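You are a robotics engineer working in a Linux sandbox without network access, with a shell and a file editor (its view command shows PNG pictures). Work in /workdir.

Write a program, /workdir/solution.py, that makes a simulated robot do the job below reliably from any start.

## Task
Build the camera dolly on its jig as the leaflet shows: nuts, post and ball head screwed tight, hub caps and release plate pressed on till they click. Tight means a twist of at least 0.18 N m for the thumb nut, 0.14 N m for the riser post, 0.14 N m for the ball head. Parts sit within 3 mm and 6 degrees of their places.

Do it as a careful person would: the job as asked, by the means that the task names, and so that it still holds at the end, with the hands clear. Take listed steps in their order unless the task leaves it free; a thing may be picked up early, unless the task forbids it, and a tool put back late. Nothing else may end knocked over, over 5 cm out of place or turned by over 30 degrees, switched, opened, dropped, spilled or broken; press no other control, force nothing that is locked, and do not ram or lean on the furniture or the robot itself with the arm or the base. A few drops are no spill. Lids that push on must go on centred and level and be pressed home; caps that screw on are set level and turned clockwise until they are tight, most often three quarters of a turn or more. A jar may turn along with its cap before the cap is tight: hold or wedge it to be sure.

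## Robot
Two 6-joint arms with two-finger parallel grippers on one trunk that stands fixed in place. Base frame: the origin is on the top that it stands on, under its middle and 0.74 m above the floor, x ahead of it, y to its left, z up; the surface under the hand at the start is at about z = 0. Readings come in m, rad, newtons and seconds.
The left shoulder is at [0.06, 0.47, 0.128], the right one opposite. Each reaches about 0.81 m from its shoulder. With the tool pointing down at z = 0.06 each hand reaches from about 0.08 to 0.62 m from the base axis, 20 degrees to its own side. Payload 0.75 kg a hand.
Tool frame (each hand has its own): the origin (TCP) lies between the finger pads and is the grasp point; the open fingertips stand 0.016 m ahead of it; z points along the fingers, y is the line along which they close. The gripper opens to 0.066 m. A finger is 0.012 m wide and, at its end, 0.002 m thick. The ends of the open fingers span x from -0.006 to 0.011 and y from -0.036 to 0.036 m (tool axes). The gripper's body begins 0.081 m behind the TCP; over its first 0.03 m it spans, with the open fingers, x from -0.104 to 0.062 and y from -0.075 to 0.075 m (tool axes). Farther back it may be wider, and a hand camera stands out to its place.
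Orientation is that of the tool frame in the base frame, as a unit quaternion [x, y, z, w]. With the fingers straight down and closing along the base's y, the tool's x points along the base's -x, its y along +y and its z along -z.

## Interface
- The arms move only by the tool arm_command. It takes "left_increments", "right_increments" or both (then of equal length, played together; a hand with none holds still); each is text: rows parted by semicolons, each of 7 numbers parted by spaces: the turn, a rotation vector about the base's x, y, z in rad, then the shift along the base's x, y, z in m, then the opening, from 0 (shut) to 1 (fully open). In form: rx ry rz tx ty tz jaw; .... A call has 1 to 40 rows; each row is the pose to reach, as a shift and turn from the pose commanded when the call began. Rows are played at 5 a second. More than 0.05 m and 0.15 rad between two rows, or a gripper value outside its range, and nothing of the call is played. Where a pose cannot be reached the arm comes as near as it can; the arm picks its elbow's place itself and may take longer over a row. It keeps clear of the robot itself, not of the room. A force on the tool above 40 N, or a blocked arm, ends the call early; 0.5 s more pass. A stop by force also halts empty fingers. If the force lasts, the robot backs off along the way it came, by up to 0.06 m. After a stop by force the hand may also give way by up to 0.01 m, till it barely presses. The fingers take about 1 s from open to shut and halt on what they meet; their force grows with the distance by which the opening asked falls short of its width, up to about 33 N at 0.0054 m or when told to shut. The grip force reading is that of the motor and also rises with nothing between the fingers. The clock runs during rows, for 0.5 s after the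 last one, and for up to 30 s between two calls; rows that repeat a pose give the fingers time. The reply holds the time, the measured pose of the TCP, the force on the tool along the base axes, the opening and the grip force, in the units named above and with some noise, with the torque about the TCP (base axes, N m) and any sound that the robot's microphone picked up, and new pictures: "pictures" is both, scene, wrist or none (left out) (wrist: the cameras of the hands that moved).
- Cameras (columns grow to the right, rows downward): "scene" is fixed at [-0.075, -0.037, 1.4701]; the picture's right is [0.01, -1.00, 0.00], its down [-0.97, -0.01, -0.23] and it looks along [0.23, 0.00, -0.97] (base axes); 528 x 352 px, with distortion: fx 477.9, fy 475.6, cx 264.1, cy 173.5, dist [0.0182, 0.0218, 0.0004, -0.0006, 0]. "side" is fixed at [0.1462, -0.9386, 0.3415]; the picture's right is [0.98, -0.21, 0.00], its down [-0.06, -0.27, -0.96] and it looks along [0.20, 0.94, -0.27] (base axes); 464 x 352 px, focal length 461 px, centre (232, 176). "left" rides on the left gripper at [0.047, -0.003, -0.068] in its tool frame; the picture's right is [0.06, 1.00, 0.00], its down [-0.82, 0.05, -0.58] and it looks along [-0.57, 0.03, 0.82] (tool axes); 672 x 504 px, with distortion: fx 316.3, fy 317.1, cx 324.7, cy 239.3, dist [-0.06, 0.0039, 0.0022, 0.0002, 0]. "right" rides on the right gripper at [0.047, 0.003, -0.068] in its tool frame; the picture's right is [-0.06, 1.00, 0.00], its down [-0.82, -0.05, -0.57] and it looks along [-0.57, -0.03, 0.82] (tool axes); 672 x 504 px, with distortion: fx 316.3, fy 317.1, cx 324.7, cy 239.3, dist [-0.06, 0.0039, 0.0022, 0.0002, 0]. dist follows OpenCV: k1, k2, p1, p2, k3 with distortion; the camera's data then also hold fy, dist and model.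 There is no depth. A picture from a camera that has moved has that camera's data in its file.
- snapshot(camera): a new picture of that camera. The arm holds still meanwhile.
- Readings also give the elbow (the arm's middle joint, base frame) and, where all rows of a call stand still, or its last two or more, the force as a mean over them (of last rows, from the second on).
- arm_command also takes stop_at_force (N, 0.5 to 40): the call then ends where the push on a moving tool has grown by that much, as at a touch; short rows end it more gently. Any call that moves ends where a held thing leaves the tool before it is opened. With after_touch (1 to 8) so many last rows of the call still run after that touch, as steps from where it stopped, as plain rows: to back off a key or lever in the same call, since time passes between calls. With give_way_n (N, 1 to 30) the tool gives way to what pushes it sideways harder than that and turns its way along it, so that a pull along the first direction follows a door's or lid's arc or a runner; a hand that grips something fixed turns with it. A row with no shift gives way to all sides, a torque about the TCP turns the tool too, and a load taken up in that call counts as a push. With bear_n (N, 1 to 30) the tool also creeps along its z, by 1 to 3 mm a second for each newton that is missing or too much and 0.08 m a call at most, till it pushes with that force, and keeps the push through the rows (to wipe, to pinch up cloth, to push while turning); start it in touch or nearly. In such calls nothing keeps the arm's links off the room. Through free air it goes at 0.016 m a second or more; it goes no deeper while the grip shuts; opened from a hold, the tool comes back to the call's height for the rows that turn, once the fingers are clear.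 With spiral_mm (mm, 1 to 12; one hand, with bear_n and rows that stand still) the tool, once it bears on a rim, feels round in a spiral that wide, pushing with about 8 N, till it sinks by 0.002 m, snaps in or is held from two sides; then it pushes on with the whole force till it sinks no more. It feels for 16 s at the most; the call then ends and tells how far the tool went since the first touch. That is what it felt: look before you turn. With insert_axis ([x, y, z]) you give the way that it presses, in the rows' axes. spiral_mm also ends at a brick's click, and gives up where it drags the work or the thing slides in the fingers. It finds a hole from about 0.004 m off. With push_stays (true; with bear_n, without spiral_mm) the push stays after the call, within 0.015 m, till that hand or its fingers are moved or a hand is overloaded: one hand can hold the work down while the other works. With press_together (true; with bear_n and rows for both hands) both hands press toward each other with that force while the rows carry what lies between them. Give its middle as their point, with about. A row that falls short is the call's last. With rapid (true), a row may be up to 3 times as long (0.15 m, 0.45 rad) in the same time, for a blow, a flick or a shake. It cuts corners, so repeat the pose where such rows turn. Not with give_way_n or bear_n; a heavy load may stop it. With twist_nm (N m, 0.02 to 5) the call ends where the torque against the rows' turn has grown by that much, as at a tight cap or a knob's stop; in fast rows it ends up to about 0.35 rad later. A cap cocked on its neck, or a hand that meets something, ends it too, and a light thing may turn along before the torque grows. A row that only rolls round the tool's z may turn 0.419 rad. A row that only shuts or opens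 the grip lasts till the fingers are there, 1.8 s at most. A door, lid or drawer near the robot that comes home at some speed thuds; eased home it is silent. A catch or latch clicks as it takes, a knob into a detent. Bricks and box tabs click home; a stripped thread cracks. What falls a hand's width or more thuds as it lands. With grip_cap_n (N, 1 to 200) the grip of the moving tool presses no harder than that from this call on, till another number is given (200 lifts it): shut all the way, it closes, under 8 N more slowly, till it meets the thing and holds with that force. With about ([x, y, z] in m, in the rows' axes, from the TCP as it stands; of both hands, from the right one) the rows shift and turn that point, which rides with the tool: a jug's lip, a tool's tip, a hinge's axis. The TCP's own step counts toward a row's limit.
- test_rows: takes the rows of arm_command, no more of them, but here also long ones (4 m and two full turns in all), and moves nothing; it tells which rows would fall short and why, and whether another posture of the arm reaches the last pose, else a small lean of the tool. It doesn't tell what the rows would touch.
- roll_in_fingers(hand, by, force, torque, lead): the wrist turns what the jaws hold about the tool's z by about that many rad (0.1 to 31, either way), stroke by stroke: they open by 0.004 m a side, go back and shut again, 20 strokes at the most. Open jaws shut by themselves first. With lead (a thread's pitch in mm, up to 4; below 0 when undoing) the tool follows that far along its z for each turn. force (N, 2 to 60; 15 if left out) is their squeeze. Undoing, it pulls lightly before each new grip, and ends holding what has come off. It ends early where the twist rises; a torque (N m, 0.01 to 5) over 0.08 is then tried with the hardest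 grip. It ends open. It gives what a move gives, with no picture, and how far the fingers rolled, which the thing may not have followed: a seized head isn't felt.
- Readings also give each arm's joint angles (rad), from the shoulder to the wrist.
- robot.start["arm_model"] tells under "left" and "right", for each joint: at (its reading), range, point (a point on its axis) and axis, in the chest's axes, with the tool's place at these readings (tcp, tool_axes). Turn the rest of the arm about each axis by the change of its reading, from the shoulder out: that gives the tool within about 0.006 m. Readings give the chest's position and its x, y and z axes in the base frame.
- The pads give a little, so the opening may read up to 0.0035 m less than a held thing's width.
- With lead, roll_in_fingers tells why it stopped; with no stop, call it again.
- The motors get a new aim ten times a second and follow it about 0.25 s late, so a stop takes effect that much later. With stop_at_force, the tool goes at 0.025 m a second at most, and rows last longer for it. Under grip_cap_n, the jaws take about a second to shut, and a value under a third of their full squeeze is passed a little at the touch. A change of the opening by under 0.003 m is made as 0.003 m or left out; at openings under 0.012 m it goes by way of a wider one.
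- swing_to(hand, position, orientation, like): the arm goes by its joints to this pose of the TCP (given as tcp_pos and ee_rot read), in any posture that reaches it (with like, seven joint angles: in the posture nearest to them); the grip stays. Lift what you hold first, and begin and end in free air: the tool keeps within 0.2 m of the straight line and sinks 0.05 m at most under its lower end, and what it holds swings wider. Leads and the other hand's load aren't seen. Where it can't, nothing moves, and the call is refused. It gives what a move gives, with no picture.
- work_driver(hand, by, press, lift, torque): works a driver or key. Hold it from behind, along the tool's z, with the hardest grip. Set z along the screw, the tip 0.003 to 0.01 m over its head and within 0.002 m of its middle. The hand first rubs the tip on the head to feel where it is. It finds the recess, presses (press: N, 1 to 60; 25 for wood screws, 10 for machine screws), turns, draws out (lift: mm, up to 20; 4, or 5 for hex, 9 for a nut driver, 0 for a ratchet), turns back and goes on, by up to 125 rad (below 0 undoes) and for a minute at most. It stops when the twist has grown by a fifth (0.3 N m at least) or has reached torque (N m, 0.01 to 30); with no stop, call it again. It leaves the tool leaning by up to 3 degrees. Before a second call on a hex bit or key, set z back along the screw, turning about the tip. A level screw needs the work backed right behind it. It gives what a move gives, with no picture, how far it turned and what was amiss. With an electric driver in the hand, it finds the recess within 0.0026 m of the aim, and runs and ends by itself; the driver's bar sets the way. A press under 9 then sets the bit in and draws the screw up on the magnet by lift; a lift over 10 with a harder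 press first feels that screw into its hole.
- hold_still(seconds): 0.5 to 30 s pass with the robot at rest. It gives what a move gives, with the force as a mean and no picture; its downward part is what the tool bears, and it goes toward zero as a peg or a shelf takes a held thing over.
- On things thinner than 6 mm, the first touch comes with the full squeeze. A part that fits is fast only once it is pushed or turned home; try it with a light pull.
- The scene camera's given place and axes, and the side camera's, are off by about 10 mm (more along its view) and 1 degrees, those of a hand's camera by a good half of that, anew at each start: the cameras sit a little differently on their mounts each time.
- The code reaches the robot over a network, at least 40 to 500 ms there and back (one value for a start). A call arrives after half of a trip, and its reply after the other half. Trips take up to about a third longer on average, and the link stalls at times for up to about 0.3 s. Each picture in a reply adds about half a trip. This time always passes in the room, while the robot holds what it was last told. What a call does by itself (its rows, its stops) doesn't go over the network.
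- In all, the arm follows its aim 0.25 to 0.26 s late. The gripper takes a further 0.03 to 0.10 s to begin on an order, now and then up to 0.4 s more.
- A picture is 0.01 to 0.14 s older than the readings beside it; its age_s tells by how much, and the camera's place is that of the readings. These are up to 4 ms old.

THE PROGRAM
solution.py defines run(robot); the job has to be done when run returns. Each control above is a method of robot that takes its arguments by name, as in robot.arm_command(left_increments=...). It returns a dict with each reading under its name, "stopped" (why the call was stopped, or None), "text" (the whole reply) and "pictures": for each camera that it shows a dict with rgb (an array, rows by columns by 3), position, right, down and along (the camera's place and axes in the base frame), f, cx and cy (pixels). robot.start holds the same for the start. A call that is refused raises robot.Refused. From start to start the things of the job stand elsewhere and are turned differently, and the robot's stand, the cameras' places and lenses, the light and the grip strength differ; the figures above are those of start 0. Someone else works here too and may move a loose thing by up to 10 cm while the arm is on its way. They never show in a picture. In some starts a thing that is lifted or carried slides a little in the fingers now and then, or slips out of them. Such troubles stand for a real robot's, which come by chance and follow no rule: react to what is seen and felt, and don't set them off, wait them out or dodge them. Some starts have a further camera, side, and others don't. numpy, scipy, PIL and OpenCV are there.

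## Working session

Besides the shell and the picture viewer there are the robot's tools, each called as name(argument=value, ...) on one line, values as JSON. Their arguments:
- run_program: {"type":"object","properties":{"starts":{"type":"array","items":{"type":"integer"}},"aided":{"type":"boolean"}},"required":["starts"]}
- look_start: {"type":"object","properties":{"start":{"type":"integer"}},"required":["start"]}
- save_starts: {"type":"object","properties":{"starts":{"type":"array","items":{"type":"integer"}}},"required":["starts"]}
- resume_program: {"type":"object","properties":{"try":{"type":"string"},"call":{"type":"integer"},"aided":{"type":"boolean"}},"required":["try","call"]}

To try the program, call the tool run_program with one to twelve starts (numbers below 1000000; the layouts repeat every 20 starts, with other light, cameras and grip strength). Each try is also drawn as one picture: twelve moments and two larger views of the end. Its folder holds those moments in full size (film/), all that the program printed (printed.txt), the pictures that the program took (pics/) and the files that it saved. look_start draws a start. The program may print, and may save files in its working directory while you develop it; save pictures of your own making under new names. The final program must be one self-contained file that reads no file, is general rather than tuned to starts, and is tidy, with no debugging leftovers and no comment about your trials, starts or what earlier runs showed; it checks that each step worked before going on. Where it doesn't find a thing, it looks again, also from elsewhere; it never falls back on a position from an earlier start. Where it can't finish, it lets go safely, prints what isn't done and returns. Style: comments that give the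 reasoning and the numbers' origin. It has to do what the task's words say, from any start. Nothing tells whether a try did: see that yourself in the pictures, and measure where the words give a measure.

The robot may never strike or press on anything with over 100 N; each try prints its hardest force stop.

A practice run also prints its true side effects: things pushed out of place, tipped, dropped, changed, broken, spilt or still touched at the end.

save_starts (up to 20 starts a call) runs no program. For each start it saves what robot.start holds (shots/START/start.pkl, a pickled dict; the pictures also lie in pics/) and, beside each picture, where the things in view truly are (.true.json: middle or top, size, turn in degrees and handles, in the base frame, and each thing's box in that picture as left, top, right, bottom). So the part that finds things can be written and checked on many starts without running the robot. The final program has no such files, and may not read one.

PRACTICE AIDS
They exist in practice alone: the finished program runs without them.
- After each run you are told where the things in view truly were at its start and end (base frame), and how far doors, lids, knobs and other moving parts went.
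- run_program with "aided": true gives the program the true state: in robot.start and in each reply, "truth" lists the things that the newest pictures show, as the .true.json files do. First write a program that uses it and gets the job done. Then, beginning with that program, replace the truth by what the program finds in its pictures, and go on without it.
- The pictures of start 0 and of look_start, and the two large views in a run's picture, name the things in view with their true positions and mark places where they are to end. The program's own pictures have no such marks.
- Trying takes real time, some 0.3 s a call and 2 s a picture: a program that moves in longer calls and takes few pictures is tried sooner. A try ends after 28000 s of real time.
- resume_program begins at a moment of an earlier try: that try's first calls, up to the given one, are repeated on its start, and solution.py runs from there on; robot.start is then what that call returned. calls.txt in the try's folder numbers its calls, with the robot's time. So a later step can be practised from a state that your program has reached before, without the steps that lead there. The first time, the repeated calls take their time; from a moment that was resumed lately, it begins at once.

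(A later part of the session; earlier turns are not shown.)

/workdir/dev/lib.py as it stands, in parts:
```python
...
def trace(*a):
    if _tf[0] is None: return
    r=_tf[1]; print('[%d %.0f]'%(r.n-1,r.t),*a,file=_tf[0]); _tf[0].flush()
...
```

run_program(starts=[18,0,3,14,10,2,1,22,7,11,15,17], aided=true)

```text
start 18: the program ran to its end; ended at 503 s after 181 calls; force stops 0; side effects: none; picture: runs/016_start18/film.png
truly, at the start (base frame, m): dolly axle middle [0.506, 0.193, 0.019], turned -64.0 degrees; skate wheel middle [0.37, 0.125, 0.037], turned 0.0 degrees; skate wheel middle [0.37, -0.175, 0.037], turned 0.0 degrees; dolly axle middle [0.479, -0.228, 0.019], turned 38.0 degrees; skate wheel middle [0.37, 0.195, 0.037], turned 0.0 degrees; skate wheel middle [0.37, -0.245, 0.037], turned 0.0 degrees; thumb nut middle [0.4, 0.305, 0.018], turned 77.0 degrees; hub cap middle [0.285, 0.125, 0.019], turned 19.0 degrees; hub cap middle [0.285, -0.175, 0.019], turned 19.0 degrees; thumb nut middle [0.353, -0.382, 0.018], turned 103.0 degrees; hub cap middle [0.285, 0.195, 0.019], turned 19.0 degrees; hub cap middle [0.285, -0.245, 0.019], turned 19.0 degrees; riser post middle [0.297, 0.272, 0.024], turned 97.0 degrees; ball head middle [0.482, -0.312, 0.031], turned -175.0 degrees; release plate middle [0.303, -0.292, 0.018], turned 69.0 degrees; dolly deck middle [0.365, -0.025, 0.051], turned -90.0 degrees
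truly, at the end (base frame, m): dolly axle middle [0.506, 0.193, 0.019], turned -64.0 degrees; skate wheel middle [0.433, 0.02, 0.05], turned -1.0 degrees; skate wheel middle [0.37, -0.175, 0.037], turned 0.0 degrees; dolly axle middle [0.433, -0.026, 0.05], turned 89.0 degrees; skate wheel middle [0.37, 0.195, 0.037], turned 0.0 degrees; skate wheel middle [0.37, -0.245, 0.037], turned 0.0 degrees; thumb nut middle [0.4, 0.305, 0.018], turned 77.0 degrees; hub cap middle [0.285, 0.125, 0.019], turned 19.0 degrees; hub cap middle [0.285, -0.175, 0.019], turned 19.0 degrees; thumb nut middle [0.433, -0.026, 0.065], turned 175.0 degrees; hub cap middle [0.285, 0.195, 0.019], turned 19.0 degrees; hub cap middle [0.285, -0.245, 0.019], turned 19.0 degrees; riser post middle [0.295, 0.271, 0.024], turned -172.0 degrees; ball head middle [0.482, -0.312, 0.031], turned -175.0 degrees; release plate middle [0.303, -0.292, 0.018], turned 69.0 degrees; red plug middle [0.361, 0.445, 0.007], turned -2.0 degrees
thumb nut: the thumb nut does not go on
thumb nut: the thumb nut does not go on
thumb nut: the thumb nut does not go on
thumb nut: the thumb nut does not go on
mounted 3 t 503 calls 182 cpu 43

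start 0: the program ran to its end; ended at 501 s after 181 calls; force stops 0; side effects: dl board is still touched; dl cap11 is still touched; picture: runs/016_start0/film.png
truly, at the start (base frame, m): dolly axle middle [0.35, 0.089, 0.019], turned 161.0 degrees; skate wheel middle [0.32, 0.175, 0.037], turned 0.0 degrees; skate wheel middle [0.32, -0.125, 0.037], turned 0.0 degrees; dolly axle middle [0.433, -0.2, 0.019], turned -132.0 degrees; skate wheel middle [0.32, 0.245, 0.037], turned 0.0 degrees; skate wheel middle [0.32, -0.195, 0.037], turned 0.0 degrees; thumb nut middle [0.188, 0.256, 0.018], turned 120.0 degrees; hub cap middle [0.235, 0.175, 0.019], turned 19.0 degrees; hub cap middle [0.235, -0.125, 0.019], turned 19.0 degrees; thumb nut middle [0.291, -0.383, 0.012], turned 86.0 degrees; hub cap middle [0.235, 0.245, 0.019], turned 19.0 degrees; hub cap middle [0.235, -0.195, 0.019], turned 19.0 degrees; riser post middle [0.439, 0.389, 0.024], turned 122.0 degrees; ball head middle [0.494, -0.363, 0.023], turned -126.0 degrees; release plate middle [0.148, -0.149, 0.007], turned 2.0 degrees; dolly deck middle [0.315, 0.025, 0.051], turned -90.0 degrees
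truly, at the end (base frame, m): dolly axle middle [0.349, 0.068, 0.019], turned 160.0 degrees; skate wheel middle [0.389, 0.064, 0.052], turned -14.0 degrees; skate wheel middle [0.387, -0.03, 0.049], turned 170.0 degrees; dolly axle middle [0.388, 0.017, 0.051], turned -91.0 degrees; skate wheel middle [0.325, 0.238, 0.037], turned 180.0 degrees; skate wheel middle [0.323, -0.202, 0.037], turned 0.0 degrees; thumb nut middle [0.388, 0.016, 0.066], turned -103.0 degrees; hub cap middle [0.389, 0.083, 0.053], turned -47.0 degrees; hub cap middle [0.238, -0.132, 0.019], turned 18.0 degrees; thumb nut middle [0.291, -0.389, 0.014], turned 90.0 degrees; hub cap middle [0.24, 0.238, 0.019], turned 18.0 degrees; hub cap middle [0.238, -0.201, 0.019], turned 147.0 degrees; riser post middle [0.442, 0.38, 0.024], turned -148.0 degrees; ball head middle [0.495, -0.365, 0.023], turned -122.0 degrees; release plate middle [0.148, -0.149, 0.007], turned 2.0 degrees; red plug middle [0.311, 0.495, 0.007], turned -2.0 degrees
thumb nut: a thumb nut is not where it was
wheel: the wheel does not go on
wheel: the wheel does not go on
hub cap: the fingers closed to 22 mm on a hub cap
mounted 5 t 501 calls 182 cpu 61

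start 3: the program ran to its end; ended at 480 s after 140 calls; force stops 0; side effects: none; picture: runs/016_start3/film.png
truly, at the start (base frame, m): dolly axle middle [0.464, 0.234, 0.018], turned -155.0 degrees; skate wheel middle [0.32, 0.125, 0.037], turned 0.0 degrees; skate wheel middle [0.32, -0.175, 0.037], turned 0.0 degrees; dolly axle middle [0.375, -0.416, 0.019], turned -81.0 degrees; skate wheel middle [0.32, 0.195, 0.037], turned 0.0 degrees; skate wheel middle [0.32, -0.245, 0.037], turned 0.0 degrees; thumb nut middle [0.274, 0.255, 0.018], turned 99.0 degrees; hub cap middle [0.235, 0.125, 0.019], turned 19.0 degrees; hub cap middle [0.235, -0.175, 0.019], turned 19.0 degrees; thumb nut middle [0.43, -0.433, 0.012], turned 2.0 degrees; hub cap middle [0.235, 0.195, 0.019], turned 19.0 degrees; hub cap middle [0.235, -0.245, 0.019], turned 19.0 degrees; riser post middle [0.249, 0.325, 0.024], turned -156.0 degrees; ball head middle [0.504, -0.285, 0.02], turned -108.0 degrees; release plate middle [0.241, -0.298, 0.018], turned 100.0 degrees; dolly deck middle [0.315, -0.025, 0.051], turned -90.0 degrees
truly, at the end (base frame, m): dolly axle middle [0.464, 0.234, 0.018], turned -155.0 degrees; skate wheel middle [0.384, 0.021, 0.05], turned 0.0 degrees; skate wheel middle [0.384, -0.071, 0.05], turned 180.0 degrees; dolly axle middle [0.384, -0.025, 0.05], turned 90.0 degrees; skate wheel middle [0.32, 0.195, 0.037], turned 0.0 degrees; skate wheel middle [0.32, -0.245, 0.037], turned 0.0 degrees; thumb nut middle [0.274, 0.255, 0.018], turned 99.0 degrees; hub cap middle [0.235, 0.125, 0.019], turned 19.0 degrees; hub cap middle [0.235, -0.175, 0.019], turned 19.0 degrees; thumb nut middle [0.384, -0.025, 0.065], turned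 83.0 degrees; hub cap middle [0.235, 0.195, 0.019], turned 19.0 degrees; hub cap middle [0.235, -0.245, 0.019], turned 19.0 degrees; riser post middle [0.25, 0.322, 0.024], turned -76.0 degrees; ball head middle [0.504, -0.285, 0.02], turned -108.0 degrees; release plate middle [0.241, -0.298, 0.018], turned 100.0 degrees; dolly deck middle [0.316, -0.025, 0.051], turned -90.0 degrees
hub cap: the fingers closed to 22 mm on a hub cap
hub cap: the fingers closed to 22 mm on a hub cap
hub cap: the fingers closed to 22 mm on a hub cap
hub cap: the fingers closed to 22 mm on a hub cap
hub cap: the fingers closed to 22 mm on a hub cap
hub cap: the fingers closed to 22 mm on a hub cap
END Trouble('a hub cap could not be put on')
mounted 4 t 480 calls 141 cpu 73

start 14: the program ran to its end; ended at 450 s after 168 calls; force stops 1, the hardest at 40 N; side effects: none; picture: runs/016_start14/film.png
truly, at the start (base frame, m): dolly axle middle [0.477, -0.048, 0.011], turned 97.0 degrees; skate wheel middle [0.32, 0.175, 0.037], turned 0.0 degrees; skate wheel middle [0.32, -0.125, 0.037], turned 0.0 degrees; dolly axle middle [0.51, -0.248, 0.011], turned -9.0 degrees; skate wheel middle [0.32, 0.245, 0.037], turned 0.0 degrees; skate wheel middle [0.32, -0.195, 0.037], turned 0.0 degrees; thumb nut middle [0.308, 0.39, 0.018], turned 159.0 degrees; hub cap middle [0.235, 0.175, 0.019], turned 19.0 degrees; hub cap middle [0.235, -0.125, 0.019], turned 19.0 degrees; thumb nut middle [0.41, -0.386, 0.009], turned -102.0 degrees; hub cap middle [0.235, 0.245, 0.019], turned 19.0 degrees; hub cap middle [0.235, -0.195, 0.019], turned 19.0 degrees; riser post middle [0.184, 0.162, 0.024], turned 52.0 degrees; ball head middle [0.489, -0.343, 0.02],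 turned -8.0 degrees; release plate middle [0.255, -0.267, 0.018], turned -143.0 degrees; dolly deck middle [0.315, 0.025, 0.051], turned -90.0 degrees
truly, at the end (base frame, m): dolly axle middle [0.248, 0.023, 0.05], turned 89.0 degrees; skate wheel middle [0.248, 0.07, 0.05], turned 180.0 degrees; skate wheel middle [0.32, -0.125, 0.037], turned 0.0 degrees; dolly axle middle [0.384, 0.024, 0.05], turned 91.0 degrees; skate wheel middle [0.32, 0.245, 0.037], turned 0.0 degrees; skate wheel middle [0.247, -0.023, 0.05], turned 179.0 degrees; thumb nut middle [0.248, 0.024, 0.065], turned -55.0 degrees; hub cap middle [0.235, 0.175, 0.019], turned 19.0 degrees; hub cap middle [0.235, -0.125, 0.019], turned 19.0 degrees; thumb nut middle [0.411, -0.387, 0.009], turned -102.0 degrees; hub cap middle [0.248, 0.09, 0.05], turned 0.0 degrees; hub cap middle [0.235, -0.195, 0.019], turned 19.0 degrees; riser post middle [0.184, 0.161, 0.024], turned 52.0 degrees; ball head middle [0.489, -0.343, 0.02], turned -8.0 degrees; release plate middle [0.255, -0.267, 0.018], turned -143.0 degrees; dolly deck middle [0.316, 0.024, 0.051], turned -90.0 degrees
hub cap: the hub cap did not click
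hub cap: there is no way to take a hub cap to its place
hub cap: there is no way to take a hub cap to its place
hub cap: there is no way to take a hub cap to its place
hub cap: there is no way to take a hub cap to its place
hub cap: there is no way to take a hub cap to its place
hub cap: there is no way to take a hub cap to its place
END Trouble('a hub cap could not be put on')
mounted 6 t 449 calls 169 cpu 64

start 10: the program ran to its end; ended at 503 s after 211 calls; force stops 0; side effects: none; picture: runs/016_start10/film.png
truly, at the start (base frame, m): dolly axle middle [0.307, 0.104, 0.019], turned 160.0 degrees; skate wheel middle [0.32, 0.175, 0.037], turned 0.0 degrees; skate wheel middle [0.32, -0.125, 0.037], turned 0.0 degrees; dolly axle middle [0.423, -0.26, 0.019], turned 179.0 degrees; skate wheel middle [0.32, 0.245, 0.037], turned 0.0 degrees; skate wheel middle [0.32, -0.195, 0.037], turned 0.0 degrees; thumb nut middle [0.436, 0.417, 0.018], turned -142.0 degrees; hub cap middle [0.235, 0.175, 0.019], turned 19.0 degrees; hub cap middle [0.235, -0.125, 0.019], turned 19.0 degrees; thumb nut middle [0.342, -0.408, 0.007], turned -5.0 degrees; hub cap middle [0.235, 0.245, 0.019], turned 19.0 degrees; hub cap middle [0.235, -0.195, 0.019], turned 19.0 degrees; riser post middle [0.31, 0.415, 0.024], turned -132.0 degrees; ball head middle [0.446, -0.35, 0.031], turned 39.0 degrees; release plate middle [0.166, -0.271, 0.017], turned 124.0 degrees; dolly deck middle [0.315, 0.025, 0.051], turned -90.0 degrees
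truly, at the end (base frame, m): dolly axle middle [0.246, 0.028, 0.05], turned 90.0 degrees; skate wheel middle [0.246, 0.074, 0.05], turned -180.0 degrees; skate wheel middle [0.247, -0.018, 0.05], turned 0.0 degrees; dolly axle middle [0.422, -0.256, 0.019], turned 179.0 degrees; skate wheel middle [0.32, 0.249, 0.037], turned 0.0 degrees; skate wheel middle [0.319, -0.191, 0.037], turned 180.0 degrees; thumb nut middle [0.247, 0.028, 0.065], turned -57.0 degrees; hub cap middle [0.246, 0.095, 0.05], turned 8.0 degrees; hub cap middle [0.256, -0.045, 0.019], turned -4.0 degrees; thumb nut middle [0.342, -0.408, 0.007], turned -5.0 degrees; hub cap middle [0.235, 0.249, 0.019], turned 19.0 degrees; hub cap middle [0.234, -0.191, 0.019], turned 19.0 degrees; riser post middle [0.308, 0.416, 0.024], turned -134.0 degrees; ball head middle [0.445, -0.347, 0.031], turned 38.0 degrees; release plate middle [0.163, -0.267, 0.016], turned 124.0 degrees; dolly deck middle [0.315, 0.029, 0.051], turned -89.0 degrees
wheel: the wheel does not go on
mounted 5 t 503 calls 212 cpu 58

start 2: the program ran to its end; ended at 388 s after 148 calls; force stops 0; side effects: dl deck was pushed out of place; dl nut0 is still touched; picture: runs/016_start2/film.png
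truly, at the start (base frame, m): dolly axle middle [0.47, 0.094, 0.019], turned 27.0 degrees; skate wheel middle [0.37, 0.125, 0.037], turned 0.0 degrees; skate wheel middle [0.37, -0.175, 0.037], turned 0.0 degrees; dolly axle middle [0.465, -0.215, 0.019], turned -90.0 degrees; skate wheel middle [0.37, 0.195, 0.037], turned 0.0 degrees; skate wheel middle [0.37, -0.245, 0.037], turned 0.0 degrees; thumb nut middle [0.393, 0.39, 0.014], turned 5.0 degrees; hub cap middle [0.285, 0.125, 0.019], turned 19.0 degrees; hub cap middle [0.285, -0.175, 0.019], turned 19.0 degrees; thumb nut middle [0.388, -0.438, 0.014], turned 4.0 degrees; hub cap middle [0.285, 0.195, 0.019], turned 19.0 degrees; hub cap middle [0.285, -0.245, 0.019], turned 19.0 degrees; riser post middle [0.463, 0.34, 0.024], turned 59.0 degrees; ball head middle [0.524, -0.245, 0.025], turned -84.0 degrees; release plate middle [0.25, -0.107, 0.018], turned -137.0 degrees; dolly deck middle [0.365, -0.025, 0.051], turned -90.0 degrees
truly, at the end (base frame, m): dolly axle middle [0.415, -0.147, 0.059], turned -136.0 degrees; skate wheel middle [0.37, 0.127, 0.037], turned -1.0 degrees; skate wheel middle [0.366, -0.168, 0.04], turned -34.0 degrees; dolly axle middle [0.465, -0.214, 0.019], turned -90.0 degrees; skate wheel middle [0.37, 0.196, 0.037], turned -180.0 degrees; skate wheel middle [0.37, -0.244, 0.037], turned 180.0 degrees; thumb nut middle [0.421, -0.141, 0.072], turned -62.0 degrees; hub cap middle [0.285, 0.126, 0.019], turned 18.0 degrees; hub cap middle [0.285, -0.174, 0.019], turned 19.0 degrees; thumb nut middle [0.388, -0.439, 0.014], turned 5.0 degrees; hub cap middle [0.285, 0.196, 0.019], turned 18.0 degrees; hub cap middle [0.285, -0.244, 0.019], turned 19.0 degrees; riser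 post middle [0.465, 0.341, 0.024], turned -24.0 degrees; ball head middle [0.542, -0.2, 0.023], turned -46.0 degrees; release plate middle [0.25, -0.106, 0.018], turned -137.0 degrees; dolly deck middle [0.462, -0.195, 0.059], turned -136.0 degrees
thumb nut: the thumb nut cannot be gripped on its stud
thumb nut: the thumb nut in the fingers cannot be made out
thumb nut: something lies where a part was to be set down
thumb nut: something lies where a part was to be set down
thumb nut: something lies where a part was to be set down
thumb nut: something lies where a part was to be set down
END Trouble('something lies where a part was to be set down')
mounted 1 t 388 calls 149 cpu 47

start 1: the program ran to its end; ended at 502 s after 160 calls; force stops 0; side effects: none; picture: runs/016_start1/film.png
truly, at the start (base frame, m): dolly axle middle [0.452, 0.173, 0.019], turned -108.0 degrees; skate wheel middle [0.32, 0.175, 0.037], turned 0.0 degrees; skate wheel middle [0.32, -0.125, 0.037], turned 0.0 degrees; dolly axle middle [0.474, -0.298, 0.015], turned 113.0 degrees; skate wheel middle [0.32, 0.245, 0.037], turned 0.0 degrees; skate wheel middle [0.32, -0.195, 0.037], turned 0.0 degrees; thumb nut middle [0.185, 0.282, 0.018], turned -119.0 degrees; hub cap middle [0.235, 0.175, 0.019], turned 19.0 degrees; hub cap middle [0.235, -0.125, 0.019], turned 19.0 degrees; thumb nut middle [0.306, -0.325, 0.018], turned -122.0 degrees; hub cap middle [0.235, 0.245, 0.019], turned 19.0 degrees; hub cap middle [0.235, -0.195, 0.019], turned 19.0 degrees; riser post middle [0.274, 0.304, 0.024], turned -79.0 degrees; ball head middle [0.372, -0.371, 0.029], turned 167.0 degrees; release plate middle [0.143, -0.078, 0.007], turned -139.0 degrees; dolly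 deck middle [0.315, 0.025, 0.051], turned -90.0 degrees
truly, at the end (base frame, m): dolly axle middle [0.452, 0.173, 0.019], turned -108.0 degrees; skate wheel middle [0.32, 0.175, 0.037], turned 0.0 degrees; skate wheel middle [0.32, -0.125, 0.037], turned 0.0 degrees; dolly axle middle [0.474, -0.298, 0.015], turned 113.0 degrees; skate wheel middle [0.32, 0.245, 0.037], turned 0.0 degrees; skate wheel middle [0.32, -0.195, 0.037], turned 0.0 degrees; thumb nut middle [0.185, 0.282, 0.018], turned -119.0 degrees; hub cap middle [0.235, 0.175, 0.019], turned 19.0 degrees; hub cap middle [0.235, -0.125, 0.019], turned 19.0 degrees; thumb nut middle [0.306, -0.325, 0.018], turned -122.0 degrees; hub cap middle [0.235, 0.245, 0.019], turned 19.0 degrees; hub cap middle [0.235, -0.195, 0.019], turned 19.0 degrees; riser post middle [0.315, 0.025, 0.067], turned 24.0 degrees; ball head middle [0.391, -0.101, 0.032], turned 104.0 degrees; release plate middle [0.143, -0.078, 0.007], turned -139.0 degrees; dolly deck middle [0.315, 0.025, 0.051], turned -90.0 degrees
riser post: a riser post is not where it was
riser post: a riser post is not where it was
ball head: the ball head cannot be gripped on its stud
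ball head: the ball head cannot be gripped on its stud
ball head: a ball head is not where it was
mounted 1 t 502 calls 161 cpu 46

start 22: the program ran to its end; ended at 501 s after 177 calls; force stops 0; side effects: dl plate is still touched; picture: runs/016_start22/film.png
truly, at the start (base frame, m): dolly axle middle [0.47, 0.094, 0.019], turned 27.0 degrees; skate wheel middle [0.37, 0.125, 0.037], turned 0.0 degrees; skate wheel middle [0.37, -0.175, 0.037], turned 0.0 degrees; dolly axle middle [0.465, -0.215, 0.019], turned -90.0 degrees; skate wheel middle [0.37, 0.195, 0.037], turned 0.0 degrees; skate wheel middle [0.37, -0.245, 0.037], turned 0.0 degrees; thumb nut middle [0.393, 0.39, 0.014], turned 5.0 degrees; hub cap middle [0.285, 0.125, 0.019], turned 19.0 degrees; hub cap middle [0.285, -0.175, 0.019], turned 19.0 degrees; thumb nut middle [0.388, -0.438, 0.014], turned 4.0 degrees; hub cap middle [0.285, 0.195, 0.019], turned 19.0 degrees; hub cap middle [0.285, -0.245, 0.019], turned 19.0 degrees; riser post middle [0.463, 0.34, 0.024], turned 59.0 degrees; ball head middle [0.524, -0.245, 0.025], turned -84.0 degrees; release plate middle [0.25, -0.107, 0.018], turned -137.0 degrees; dolly deck middle [0.365, -0.025, 0.051], turned -90.0 degrees
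truly, at the end (base frame, m): dolly axle middle [0.47, 0.094, 0.019], turned 27.0 degrees; skate wheel middle [0.37, 0.125, 0.037], turned 0.0 degrees; skate wheel middle [0.37, -0.175, 0.037], turned 0.0 degrees; dolly axle middle [0.465, -0.215, 0.019], turned -90.0 degrees; skate wheel middle [0.37, 0.195, 0.037], turned 0.0 degrees; skate wheel middle [0.37, -0.245, 0.037], turned 0.0 degrees; thumb nut middle [0.393, 0.39, 0.014], turned 5.0 degrees; hub cap middle [0.285, 0.125, 0.019], turned 19.0 degrees; hub cap middle [0.285, -0.175, 0.019], turned 19.0 degrees; thumb nut middle [0.388, -0.438, 0.014], turned 4.0 degrees; hub cap middle [0.285, 0.195, 0.019], turned 19.0 degrees; hub cap middle [0.285, -0.245, 0.019], turned 19.0 degrees; riser post middle [0.365, -0.025, 0.067], turned -21.0 degrees; ball head middle [0.365, -0.025, 0.11], turned -153.0 degrees; release plate middle [0.365, -0.025, 0.142], turned -152.0 degrees; dolly deck middle [0.365, -0.025, 0.051], turned -91.0 degrees
riser post: a riser post is not where it was
ball head: the ball head cannot be gripped on its stud
mounted 2 t 501 calls 178 cpu 49

start 7: the program ran to its end; ended at 310 s after 84 calls; force stops 0; side effects: dl head is still touched; picture: runs/016_start7/film.png
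truly, at the start (base frame, m): dolly axle middle [0.445, 0.175, 0.019], turned 124.0 degrees; skate wheel middle [0.32, 0.225, 0.037], turned 0.0 degrees; skate wheel middle [0.32, -0.075, 0.037], turned 0.0 degrees; dolly axle middle [0.415, -0.115, 0.019], turned -90.0 degrees; skate wheel middle [0.32, 0.295, 0.037], turned 0.0 degrees; skate wheel middle [0.32, -0.145, 0.037], turned 0.0 degrees; thumb nut middle [0.231, 0.335, 0.018], turned -102.0 degrees; hub cap middle [0.235, 0.225, 0.019], turned 19.0 degrees; hub cap middle [0.235, -0.075, 0.019], turned 19.0 degrees; thumb nut middle [0.289, -0.302, 0.018], turned -117.0 degrees; hub cap middle [0.235, 0.295, 0.019], turned 19.0 degrees; hub cap middle [0.235, -0.145, 0.019], turned 19.0 degrees; riser post middle [0.369, 0.439, 0.024], turned 135.0 degrees; ball head middle [0.47, -0.267, 0.028], turned 18.0 degrees; release plate middle [0.15, -0.164, 0.013], turned -58.0 degrees; dolly deck middle [0.315, 0.075, 0.051], turned -90.0 degrees
truly, at the end (base frame, m): dolly axle middle [0.445, 0.175, 0.019], turned 124.0 degrees; skate wheel middle [0.32, 0.225, 0.037], turned 0.0 degrees; skate wheel middle [0.32, -0.075, 0.037], turned 0.0 degrees; dolly axle middle [0.415, -0.115, 0.019], turned -90.0 degrees; skate wheel middle [0.32, 0.295, 0.037], turned 0.0 degrees; skate wheel middle [0.32, -0.145, 0.037], turned 0.0 degrees; thumb nut middle [0.231, 0.335, 0.018], turned -102.0 degrees; hub cap middle [0.235, 0.225, 0.019], turned 19.0 degrees; hub cap middle [0.235, -0.075, 0.019], turned 19.0 degrees; thumb nut middle [0.289, -0.302, 0.018], turned -117.0 degrees; hub cap middle [0.235, 0.295, 0.019], turned 19.0 degrees; hub cap middle [0.235, -0.145, 0.019], turned 19.0 degrees; riser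 post middle [0.315, 0.075, 0.067], turned -13.0 degrees; ball head middle [0.302, -0.256, 0.076], turned -3.0 degrees; release plate middle [0.15, -0.164, 0.013], turned -58.0 degrees; white plug middle [0.319, -0.405, 0.006], turned -179.0 degrees
ball head: a ball head is not where it was
ball head: a ball head is not where it was
ball head: the fingers closed to 9 mm on a ball head
ball head: the ball head in the fingers cannot be made out
ball head: the ball head in the fingers cannot be made out
ball head: the ball head in the fingers cannot be made out
END Trouble('the ball head in the fingers cannot be made out')
mounted 1 t 310 calls 85 cpu 60

start 11: the program ran to its end; ended at 505 s after 109 calls; force stops 0; side effects: none; picture: runs/016_start11/film.png
truly, at the start (base frame, m): dolly axle middle [0.41, 0.191, 0.019], turned 66.0 degrees; skate wheel middle [0.32, 0.225, 0.037], turned 0.0 degrees; skate wheel middle [0.32, -0.075, 0.037], turned 0.0 degrees; dolly axle middle [0.497, -0.273, 0.011], turned 126.0 degrees; skate wheel middle [0.32, 0.295, 0.037], turned 0.0 degrees; skate wheel middle [0.32, -0.145, 0.037], turned 0.0 degrees; thumb nut middle [0.162, 0.285, 0.012], turned -137.0 degrees; hub cap middle [0.235, 0.225, 0.019], turned 19.0 degrees; hub cap middle [0.235, -0.075, 0.019], turned 19.0 degrees; thumb nut middle [0.346, -0.241, 0.018], turned -70.0 degrees; hub cap middle [0.235, 0.295, 0.019], turned 19.0 degrees; hub cap middle [0.235, -0.145, 0.019], turned 19.0 degrees; riser post middle [0.499, 0.381, 0.013], turned -6.0 degrees; ball head middle [0.402, -0.144, 0.031], turned 8.0 degrees; release plate middle [0.166, -0.285, 0.017], turned 61.0 degrees; dolly deck middle [0.315, 0.075, 0.051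], turned -90.0 degrees
truly, at the end (base frame, m): dolly axle middle [0.41, 0.191, 0.019], turned 66.0 degrees; skate wheel middle [0.32, 0.225, 0.037], turned 0.0 degrees; skate wheel middle [0.32, -0.075, 0.037], turned 0.0 degrees; dolly axle middle [0.497, -0.272, 0.011], turned 126.0 degrees; skate wheel middle [0.32, 0.295, 0.037], turned 0.0 degrees; skate wheel middle [0.32, -0.145, 0.037], turned 0.0 degrees; thumb nut middle [0.162, 0.285, 0.012], turned -137.0 degrees; hub cap middle [0.235, 0.225, 0.019], turned 19.0 degrees; hub cap middle [0.235, -0.075, 0.019], turned 19.0 degrees; thumb nut middle [0.346, -0.241, 0.018], turned -70.0 degrees; hub cap middle [0.235, 0.295, 0.019], turned 19.0 degrees; hub cap middle [0.235, -0.145, 0.019], turned 19.0 degrees; riser post middle [0.315, 0.075, 0.067], turned -146.0 degrees; ball head middle [0.402, -0.144, 0.031], turned 8.0 degrees; release plate middle [0.166, -0.285, 0.017], turned 62.0 degrees; yellow plug middle [0.399, -0.403, 0.006], turned -178.0 degrees
ball head: no ball head is to be seen
ball head: no ball head is to be seen
ball head: no ball head is to be seen
mounted 1 t 505 calls 110 cpu 61

start 15: the program ran to its end; ended at 490 s after 167 calls; force stops 0; side effects: none; picture: runs/016_start15/film.png
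truly, at the start (base frame, m): dolly axle middle [0.371, 0.086, 0.019], turned 1.0 degrees; skate wheel middle [0.32, 0.175, 0.037], turned 0.0 degrees; skate wheel middle [0.32, -0.125, 0.037], turned 0.0 degrees; dolly axle middle [0.404, -0.226, 0.019], turned 104.0 degrees; skate wheel middle [0.32, 0.245, 0.037], turned 0.0 degrees; skate wheel middle [0.32, -0.195, 0.037], turned 0.0 degrees; thumb nut middle [0.173, 0.244, 0.018], turned -21.0 degrees; hub cap middle [0.235, 0.175, 0.019], turned 19.0 degrees; hub cap middle [0.235, -0.125, 0.019], turned 19.0 degrees; thumb nut middle [0.422, -0.389, 0.007], turned -32.0 degrees; hub cap middle [0.235, 0.245, 0.019], turned 19.0 degrees; hub cap middle [0.235, -0.195, 0.019], turned 19.0 degrees; riser post middle [0.21, 0.356, 0.024], turned 105.0 degrees; ball head middle [0.493, -0.227, 0.02], turned 81.0 degrees; release plate middle [0.212, -0.311, 0.018], turned -49.0 degrees; dolly deck middle [0.315, 0.025, 0.051], turned -90.0 degrees
truly, at the end (base frame, m): dolly axle middle [0.371, 0.086, 0.019], turned 1.0 degrees; skate wheel middle [0.32, 0.175, 0.037], turned 0.0 degrees; skate wheel middle [0.32, -0.125, 0.037], turned 0.0 degrees; dolly axle middle [0.404, -0.226, 0.019], turned 104.0 degrees; skate wheel middle [0.32, 0.245, 0.037], turned 0.0 degrees; skate wheel middle [0.32, -0.195, 0.037], turned 0.0 degrees; thumb nut middle [0.173, 0.244, 0.018], turned -21.0 degrees; hub cap middle [0.235, 0.175, 0.019], turned 19.0 degrees; hub cap middle [0.235, -0.125, 0.019], turned 19.0 degrees; thumb nut middle [0.422, -0.389, 0.007], turned -32.0 degrees; hub cap middle [0.235, 0.245, 0.019], turned 19.0 degrees; hub cap middle [0.235, -0.195, 0.019], turned 19.0 degrees; riser post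 middle [0.315, 0.025, 0.067], turned -6.0 degrees; ball head middle [0.315, 0.025, 0.11], turned -178.0 degrees; release plate middle [0.315, 0.025, 0.142], turned -178.0 degrees; red plug middle [0.311, 0.495, 0.007], turned -2.0 degrees
release plate: a straight move is out of reach
mounted 3 t 490 calls 168 cpu 89

start 17: the program ran to its end; ended at 473 s after 164 calls; force stops 0; side effects: dl deck was pushed out of place; dl head is still touched; picture: runs/016_start17/film.png
truly, at the start (base frame, m): dolly axle middle [0.433, 0.152, 0.019], turned -153.0 degrees; skate wheel middle [0.32, 0.075, 0.037], turned 0.0 degrees; skate wheel middle [0.32, -0.225, 0.037], turned 0.0 degrees; dolly axle middle [0.486, -0.443, 0.008], turned -79.0 degrees; skate wheel middle [0.32, 0.145, 0.037], turned 0.0 degrees; skate wheel middle [0.32, -0.295, 0.037], turned 0.0 degrees; thumb nut middle [0.469, 0.219, 0.012], turned 172.0 degrees; hub cap middle [0.235, 0.075, 0.019], turned 19.0 degrees; hub cap middle [0.235, -0.225, 0.019], turned 19.0 degrees; thumb nut middle [0.334, -0.333, 0.018], turned -177.0 degrees; hub cap middle [0.235, 0.145, 0.019], turned 19.0 degrees; hub cap middle [0.235, -0.295, 0.019], turned 19.0 degrees; riser post middle [0.385, 0.272, 0.024], turned 28.0 degrees; ball head middle [0.363, -0.411, 0.031], turned 25.0 degrees; release plate middle [0.167, -0.263, 0.017], turned 158.0 degrees; dolly deck middle [0.315, -0.075, 0.051], turned -90.0 degrees
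truly, at the end (base frame, m): dolly axle middle [0.433, 0.152, 0.019], turned -153.0 degrees; skate wheel middle [0.32, 0.075, 0.037], turned -1.0 degrees; skate wheel middle [0.318, -0.258, 0.022], turned 86.0 degrees; dolly axle middle [0.486, -0.443, 0.008], turned -79.0 degrees; skate wheel middle [0.32, 0.145, 0.037], turned -1.0 degrees; skate wheel middle [0.307, -0.33, 0.03], turned 94.0 degrees; thumb nut middle [0.469, 0.219, 0.012], turned 174.0 degrees; hub cap middle [0.235, 0.075, 0.019], turned 18.0 degrees; hub cap middle [0.235, -0.225, 0.019], turned 19.0 degrees; thumb nut middle [0.331, -0.333, 0.02], turned -177.0 degrees; hub cap middle [0.235, 0.145, 0.019], turned 18.0 degrees; hub cap middle [0.235, -0.295, 0.019], turned 19.0 degrees; riser post middle [0.369, -0.429, 0.057], turned -142.0 degrees; ball head middle [0.374, -0.422, 0.099], turned -2.0 degrees; release plate middle [0.165, -0.263, 0.017], turned 160.0 degrees; dolly deck middle [0.368, -0.431, 0.041], turned -157.0 degrees
ball head: the ball head cannot be gripped on its stud
ball head: the ball head is not home
ball head: the ball head does not go on
ball head: something lies where a part was to be set down
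ball head: something lies where a part was to be set down
ball head: something lies where a part was to be set down
END Trouble('something lies where a part was to be set down')
mounted 1 t 473 calls 165 cpu 56
```

```bash
cd /workdir; cat > dev/tr.sh <<'E'
#!/bin/bash
# tr.sh RUN from-call to-call : compact trace
grep -v "   view\|settle\|twin\|checkpoint" /workdir/runs/$1/trace.txt | awk -v a=$2 -v b=$3 '{n=substr($1,2)+0} n>=a && n<=b' | sed 's/  */ /g; s/\[ /[/g; s/stopped in row//; s/; the commanded pose is now the measured one//; s/\(\.[0-9]\)0\b/\1/g' | cut -c1-${4:-150}
E
chmod +x dev/tr.sh; dev/tr.sh 016_start18 35 125
```

```text
[35 148] stirred [0.71 0.47 14.96] [0.85 14.96 47.64] [1.4 1.9 1.6]
[37 150] track thumb nut 0.82 0.82 [0.02 0.03 -0.03 0.01 -3.1 -1.2] tilt 5.8
[37 150] grip [-0.45 0.35 1.33 10.58 18.63 3.35]
[37 150] deck 0.58 459 [-1.33 0.68 -0.07 0.14 -0.94 11.62]
[38 152] pushed [0.96 1.43 22.04] [1.72 22.04 67.79] [5.9 6.8 2.7]
[39 156] stirred [0.37 -0.14 18.77] [0.39 18.77 46.1] [-5.9 -7.3 -0.9]
[40 160] stirred [0.81 -0.5 16.76] [0.95 16.76 45.51] [-10.1 -11.4 -3.0]
[41 161] track thumb nut 0.82 0.82 [-0.01 0.07 -0.04 1.62 -0.39 -3.17] tilt 5.7
[41 161] grip [-0.49 0.36 1.37 11.59 17.42 6.56]
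[41 161] deck 0.57 432 [-1.38 0.66 -0.07 0.15 -1.16 10.08]
[42 163] pushed [0.15 1.8 18.09] [1.8 18.09 59.7] [7.0 8.5 2.6]
[43 167] stirred [1.47 -0.5 16.25] [1.55 16.25 49.63] [-8.9 -10.7 -2.9]
[44 171] stirred [1.99 -0.02 13.27] [1.99 13.27 50.17] [1.4 0.6 1.7]
[44 171] TROUBLE the thumb nut does not go on
[46 177] track thumb nut 0.81 0.81 [0.09 0.17 -0.03 5.84 3.09 -6.43] tilt 0.6
[46 177] grip [-0.61 0.26 1.4 5.96 13.98 12.99]
[47 180] down [1.0 -0.5 -0.66 -1.67 -2.15 -1.73] [0.1 1.3 5.8]
[49 184] track thumb nut 0.72 0.72 [0.9 -1.25 -0.0 0.51 -0.24 5.1] tilt 0.0
[49 184] plan thumb nut 0 3.0 right pick 0.0 slack 5.0 tilt 0 [-109.1 -116.26 18.0] None
[50 186] track thumb nut 0.73 0.73 [-0.05 0.05 -0.0 0.16 -0.28 -0.44] tilt 0.0
[52 190] grabbed w 26.2 of 28.0 [0.28 0.12 0.33 0.76 -2.68 3.14] [-0.5 0.2 -0.1]
[54 195] track thumb nut 0.82 0.82 [-0.11 0.2 -0.91 -18.78 -9.45 -2.44] tilt 6.0
[54 195] grip [-0.33 0.22 1.25 4.11 20.77 0.3]
[54 195] deck 0.61 454 [-1.4 0.53 -0.06 0.13 -0.69 8.04]
[55 197] pushed [1.21 0.62 17.18] [1.36 17.18 63.31] [7.1 9.0 2.3]
[56 201] stirred [0.06 -0.18 14.45] [0.19 14.45 45.85] [-0.9 -1.2 0.0]
[57 205] stirred [-0.54 0.43 12.27] [0.69 12.27 46.64] [-7.0 -8.6 -2.5]
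[59 207] track thumb nut 0.83 0.83 [0.0 -0.02 0.15 -2.89 -1.38 -10.19] tilt 5.3
[59 207] grip [-0.4 0.23 1.09 5.34 24.66 10.17]
[59 207] deck 0.61 463 [-1.51 0.56 -0.06 0.14 -0.86 9.7]
[60 209] pushed [0.88 0.38 19.68] [0.96 19.68 63.6] [3.5 5.4 1.1]
[61 213] stirred [0.83 -0.62 17.07] [1.04 17.07 44.63] [-6.8 -7.8 -2.3]
[62 217] stirred [0.74 0.35 14.09] [0.82 14.09 45.66] [-8.7 -11.0 -3.1]
[64 219] track thumb nut 0.83 0.83 [-0.03 -0.01 -0.01 -2.4 1.56 -5.88] tilt 5.0
[64 219] grip [-0.45 0.23 1.1 3.56 26.97 16.02]
[64 219] deck 0.57 431 [-1.56 0.57 -0.06 0.08 -0.92 8.45]
[65 221] pushed [0.52 0.88 20.94] [1.02 20.94 64.45] [5.0 5.4 1.5]
[66 225] stirred [1.05 -1.26 17.42] [1.64 17.42 44.22] [-8.2 -9.0 -1.8]
[67 229] stirred [1.26 0.09 14.95] [1.26 14.95 48.4] [-6.8 -9.5 -1.8]
[67 229] TROUBLE the thumb nut does not go on
[69 235] track thumb nut 0.83 0.83 [0.0 0.16 -0.17 3.93 3.94 -6.55] tilt 1.2
[69 235] grip [-0.56 0.19 1.27 -1.88 25.58 22.53]
[70 238] down [0.53 0.22 -0.93 -0.65 1.2 6.99] [1.8 0.8 3.4]
[72 241] track thumb nut 0.73 0.73 [0.3 -0.45 -0.01 0.64 -0.09 -30.09] tilt 0.0
[72 241] plan thumb nut 0 3.0 right pick 0.0 slack 5.0 tilt 0 [-109.7 -115.46 17.99] None
[73 243] track thumb nut 0.72 0.72 [-0.02 0.01 0.0 -0.21 -0.5 -3.0] tilt 0.0
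[75 247] grabbed w 26.2 of 28.0 [0.07 0.21 -0.35 3.57 -1.14 -6.03] [-0.6 -1.8 0.7]
[77 253] track thumb nut 0.82 0.82 [-0.29 0.6 -1.0 -14.98 -10.16 -2.98] tilt 6.0
[77 253] grip [-0.73 0.33 0.68 5.86 17.36 1.1]
[77 253] deck 0.62 451 [-1.51 0.52 -0.05 0.11 -0.61 8.01]
[78 255] pushed [1.47 0.39 22.42] [1.52 22.42 65.91] [2.5 2.9 0.2]
[79 258] stirred [1.19 -0.77 19.19] [1.42 19.19 43.4] [-8.9 -12.0 -3.3]
[80 262] stirred [0.36 0.55 16.22] [0.66 16.22 48.49] [-3.7 -4.9 -0.3]
[82 265] track thumb nut 0.82 0.82 [-0.05 0.05 0.0 -0.98 3.19 -3.69] tilt 5.1
[82 265] grip [-0.79 0.3 0.67 2.75 17.73 4.96]
[82 265] deck 0.6 463 [-1.55 0.54 -0.08 0.13 -1.14 8.9]
[83 266] pushed [0.82 0.72 16.7] [1.09 16.7 61.32] [7.2 8.7 2.4]
[84 270] stirred [0.18 -0.43 14.85] [0.47 14.85 47.24] [-2.8 -2.3 0.4]
[85 274] stirred [1.01 0.58 11.85] [1.17 11.85 48.34] [-3.4 -4.6 0.7]
[87 276] track thumb nut 0.82 0.82 [0.04 -0.05 0.06 -1.34 -5.04 1.01] tilt 5.5
[87 276] grip [-0.79 0.36 0.61 7.18 20.26 3.48]
[87 276] deck 0.63 468 [-1.56 0.42 -0.06 0.08 -0.7 3.52]
[88 278] pushed [1.15 1.44 21.99] [1.85 21.99 70.32] [3.5 3.8 1.9]
[89 282] stirred [0.54 -0.03 19.44] [0.55 19.44 46.56] [-4.1 -4.5 -1.1]
[90 286] stirred [0.84 0.5 17.13] [0.98 17.13 49.46] [0.3 -0.2 1.3]
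[90 286] TROUBLE the thumb nut does not go on
[92 292] track thumb nut 0.82 0.82 [-0.0 0.12 -0.17 3.5 5.29 3.54] tilt 1.0
[92 292] grip [-0.89 0.29 0.78 0.88 19.87 -0.1]
[93 295] down [1.13 0.44 -0.74 0.79 -1.14 6.47] [1.1 1.1 2.3]
[95 299] track thumb nut 0.73 0.73 [0.81 -0.05 -0.01 0.34 -0.36 -26.59] tilt 0.0
[95 299] plan thumb nut 0 2.9 right pick 0.0 slack 5.0 tilt 0 [-109.19 -115.05 17.99] None
[96 301] track thumb nut 0.73 0.73 [0.01 0.01 -0.0 0.16 -0.14 -9.38] tilt 0.0
[98 304] grabbed w 26.6 of 28.0 [0.23 0.81 0.74 2.02 -1.13 -4.19] [0.4 -0.7 -0.4]
[100 310] track thumb nut 0.83 0.83 [-0.29 0.66 -0.85 -18.14 -7.92 4.06] tilt 5.4
[100 310] grip [-0.24 0.23 1.63 2.53 19.17 -5.86]
[100 310] deck 0.64 463 [-1.47 0.34 -0.05 0.18 -0.63 3.03]
[101 312] pushed [0.79 1.36 17.46] [1.57 17.46 62.76] [7.3 8.8 2.3]
[102 316] stirred [0.14 -0.38 14.64] [0.41 14.64 46.7] [-1.6 -2.9 0.7]
[103 320] stirred [0.51 -0.4 12.5] [0.65 12.5 46.25] [-7.2 -8.2 -1.4]
[105 322] track thumb nut 0.82 0.82 [-0.0 -0.02 0.06 -2.3 -0.96 2.98] tilt 5.2
[105 322] grip [-0.27 0.24 1.57 2.68 21.41 -9.03]
[105 322] deck 0.63 465 [-1.5 0.43 -0.06 0.11 -0.87 4.14]
[106 324] pushed [0.22 0.75 21.0] [0.78 21.0 66.63] [3.6 3.7 1.5]
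[107 328] stirred [1.43 -1.05 17.36] [1.77 17.36 45.64] [-8.5 -11.7 -3.0]
[108 332] stirred [1.27 -0.53 14.48] [1.38 14.48 44.41] [-8.9 -10.5 -2.6]
[110 334] track thumb nut 0.82 0.82 [0.03 -0.0 -0.01 -1.15 -3.52 1.26] tilt 5.6
[110 334] grip [-0.29 0.27 1.58 5.7 23.3 -10.64]
[110 334] deck 0.63 465 [-1.51 0.42 -0.06 0.02 -0.66 3.71]
[111 336] pushed [1.54 0.49 14.64] [1.61 14.64 58.97] [8.2 9.6 2.4]
[112 340] stirred [0.97 -0.11 12.01] [0.98 12.01 48.72] [-7.5 -8.9 -2.9]
[113 344] stirred [0.91 0.49 9.67] [1.04 9.67 46.92] [-9.0 -12.5 -2.0]
[113 344] TROUBLE the thumb nut does not go on
[116 349] plan thumb nut 0 1.1 right pick 1.2 slack 5.0 tilt 5 [67.26 1.04 74.36] None
[117 352] track thumb nut 0.8 0.8 [0.11 -1.38 -3.89 -61.25 28.85 14.08] tilt 1.4
[119 356] grabbed w 26.6 of 28.0 [0.39 0.62 1.35 2.98 -6.11 5.87] [-2.4 -4.2 0.0]
[121 359] stroke 0.02 to 2.93 twist 0.02 out 5.5 False [-3.7 -3.8 0.0] w 26.9
[124 365] regrip friction 0.02 [0.91 -1.03 0.43 -0.81 -1.45 1.14] [8.7 11.2 1.4] bend 0.51
[125 367] w 27.8 [0.46 -1.18 0.27] [1.9 3.1 0.2] 0.0
```

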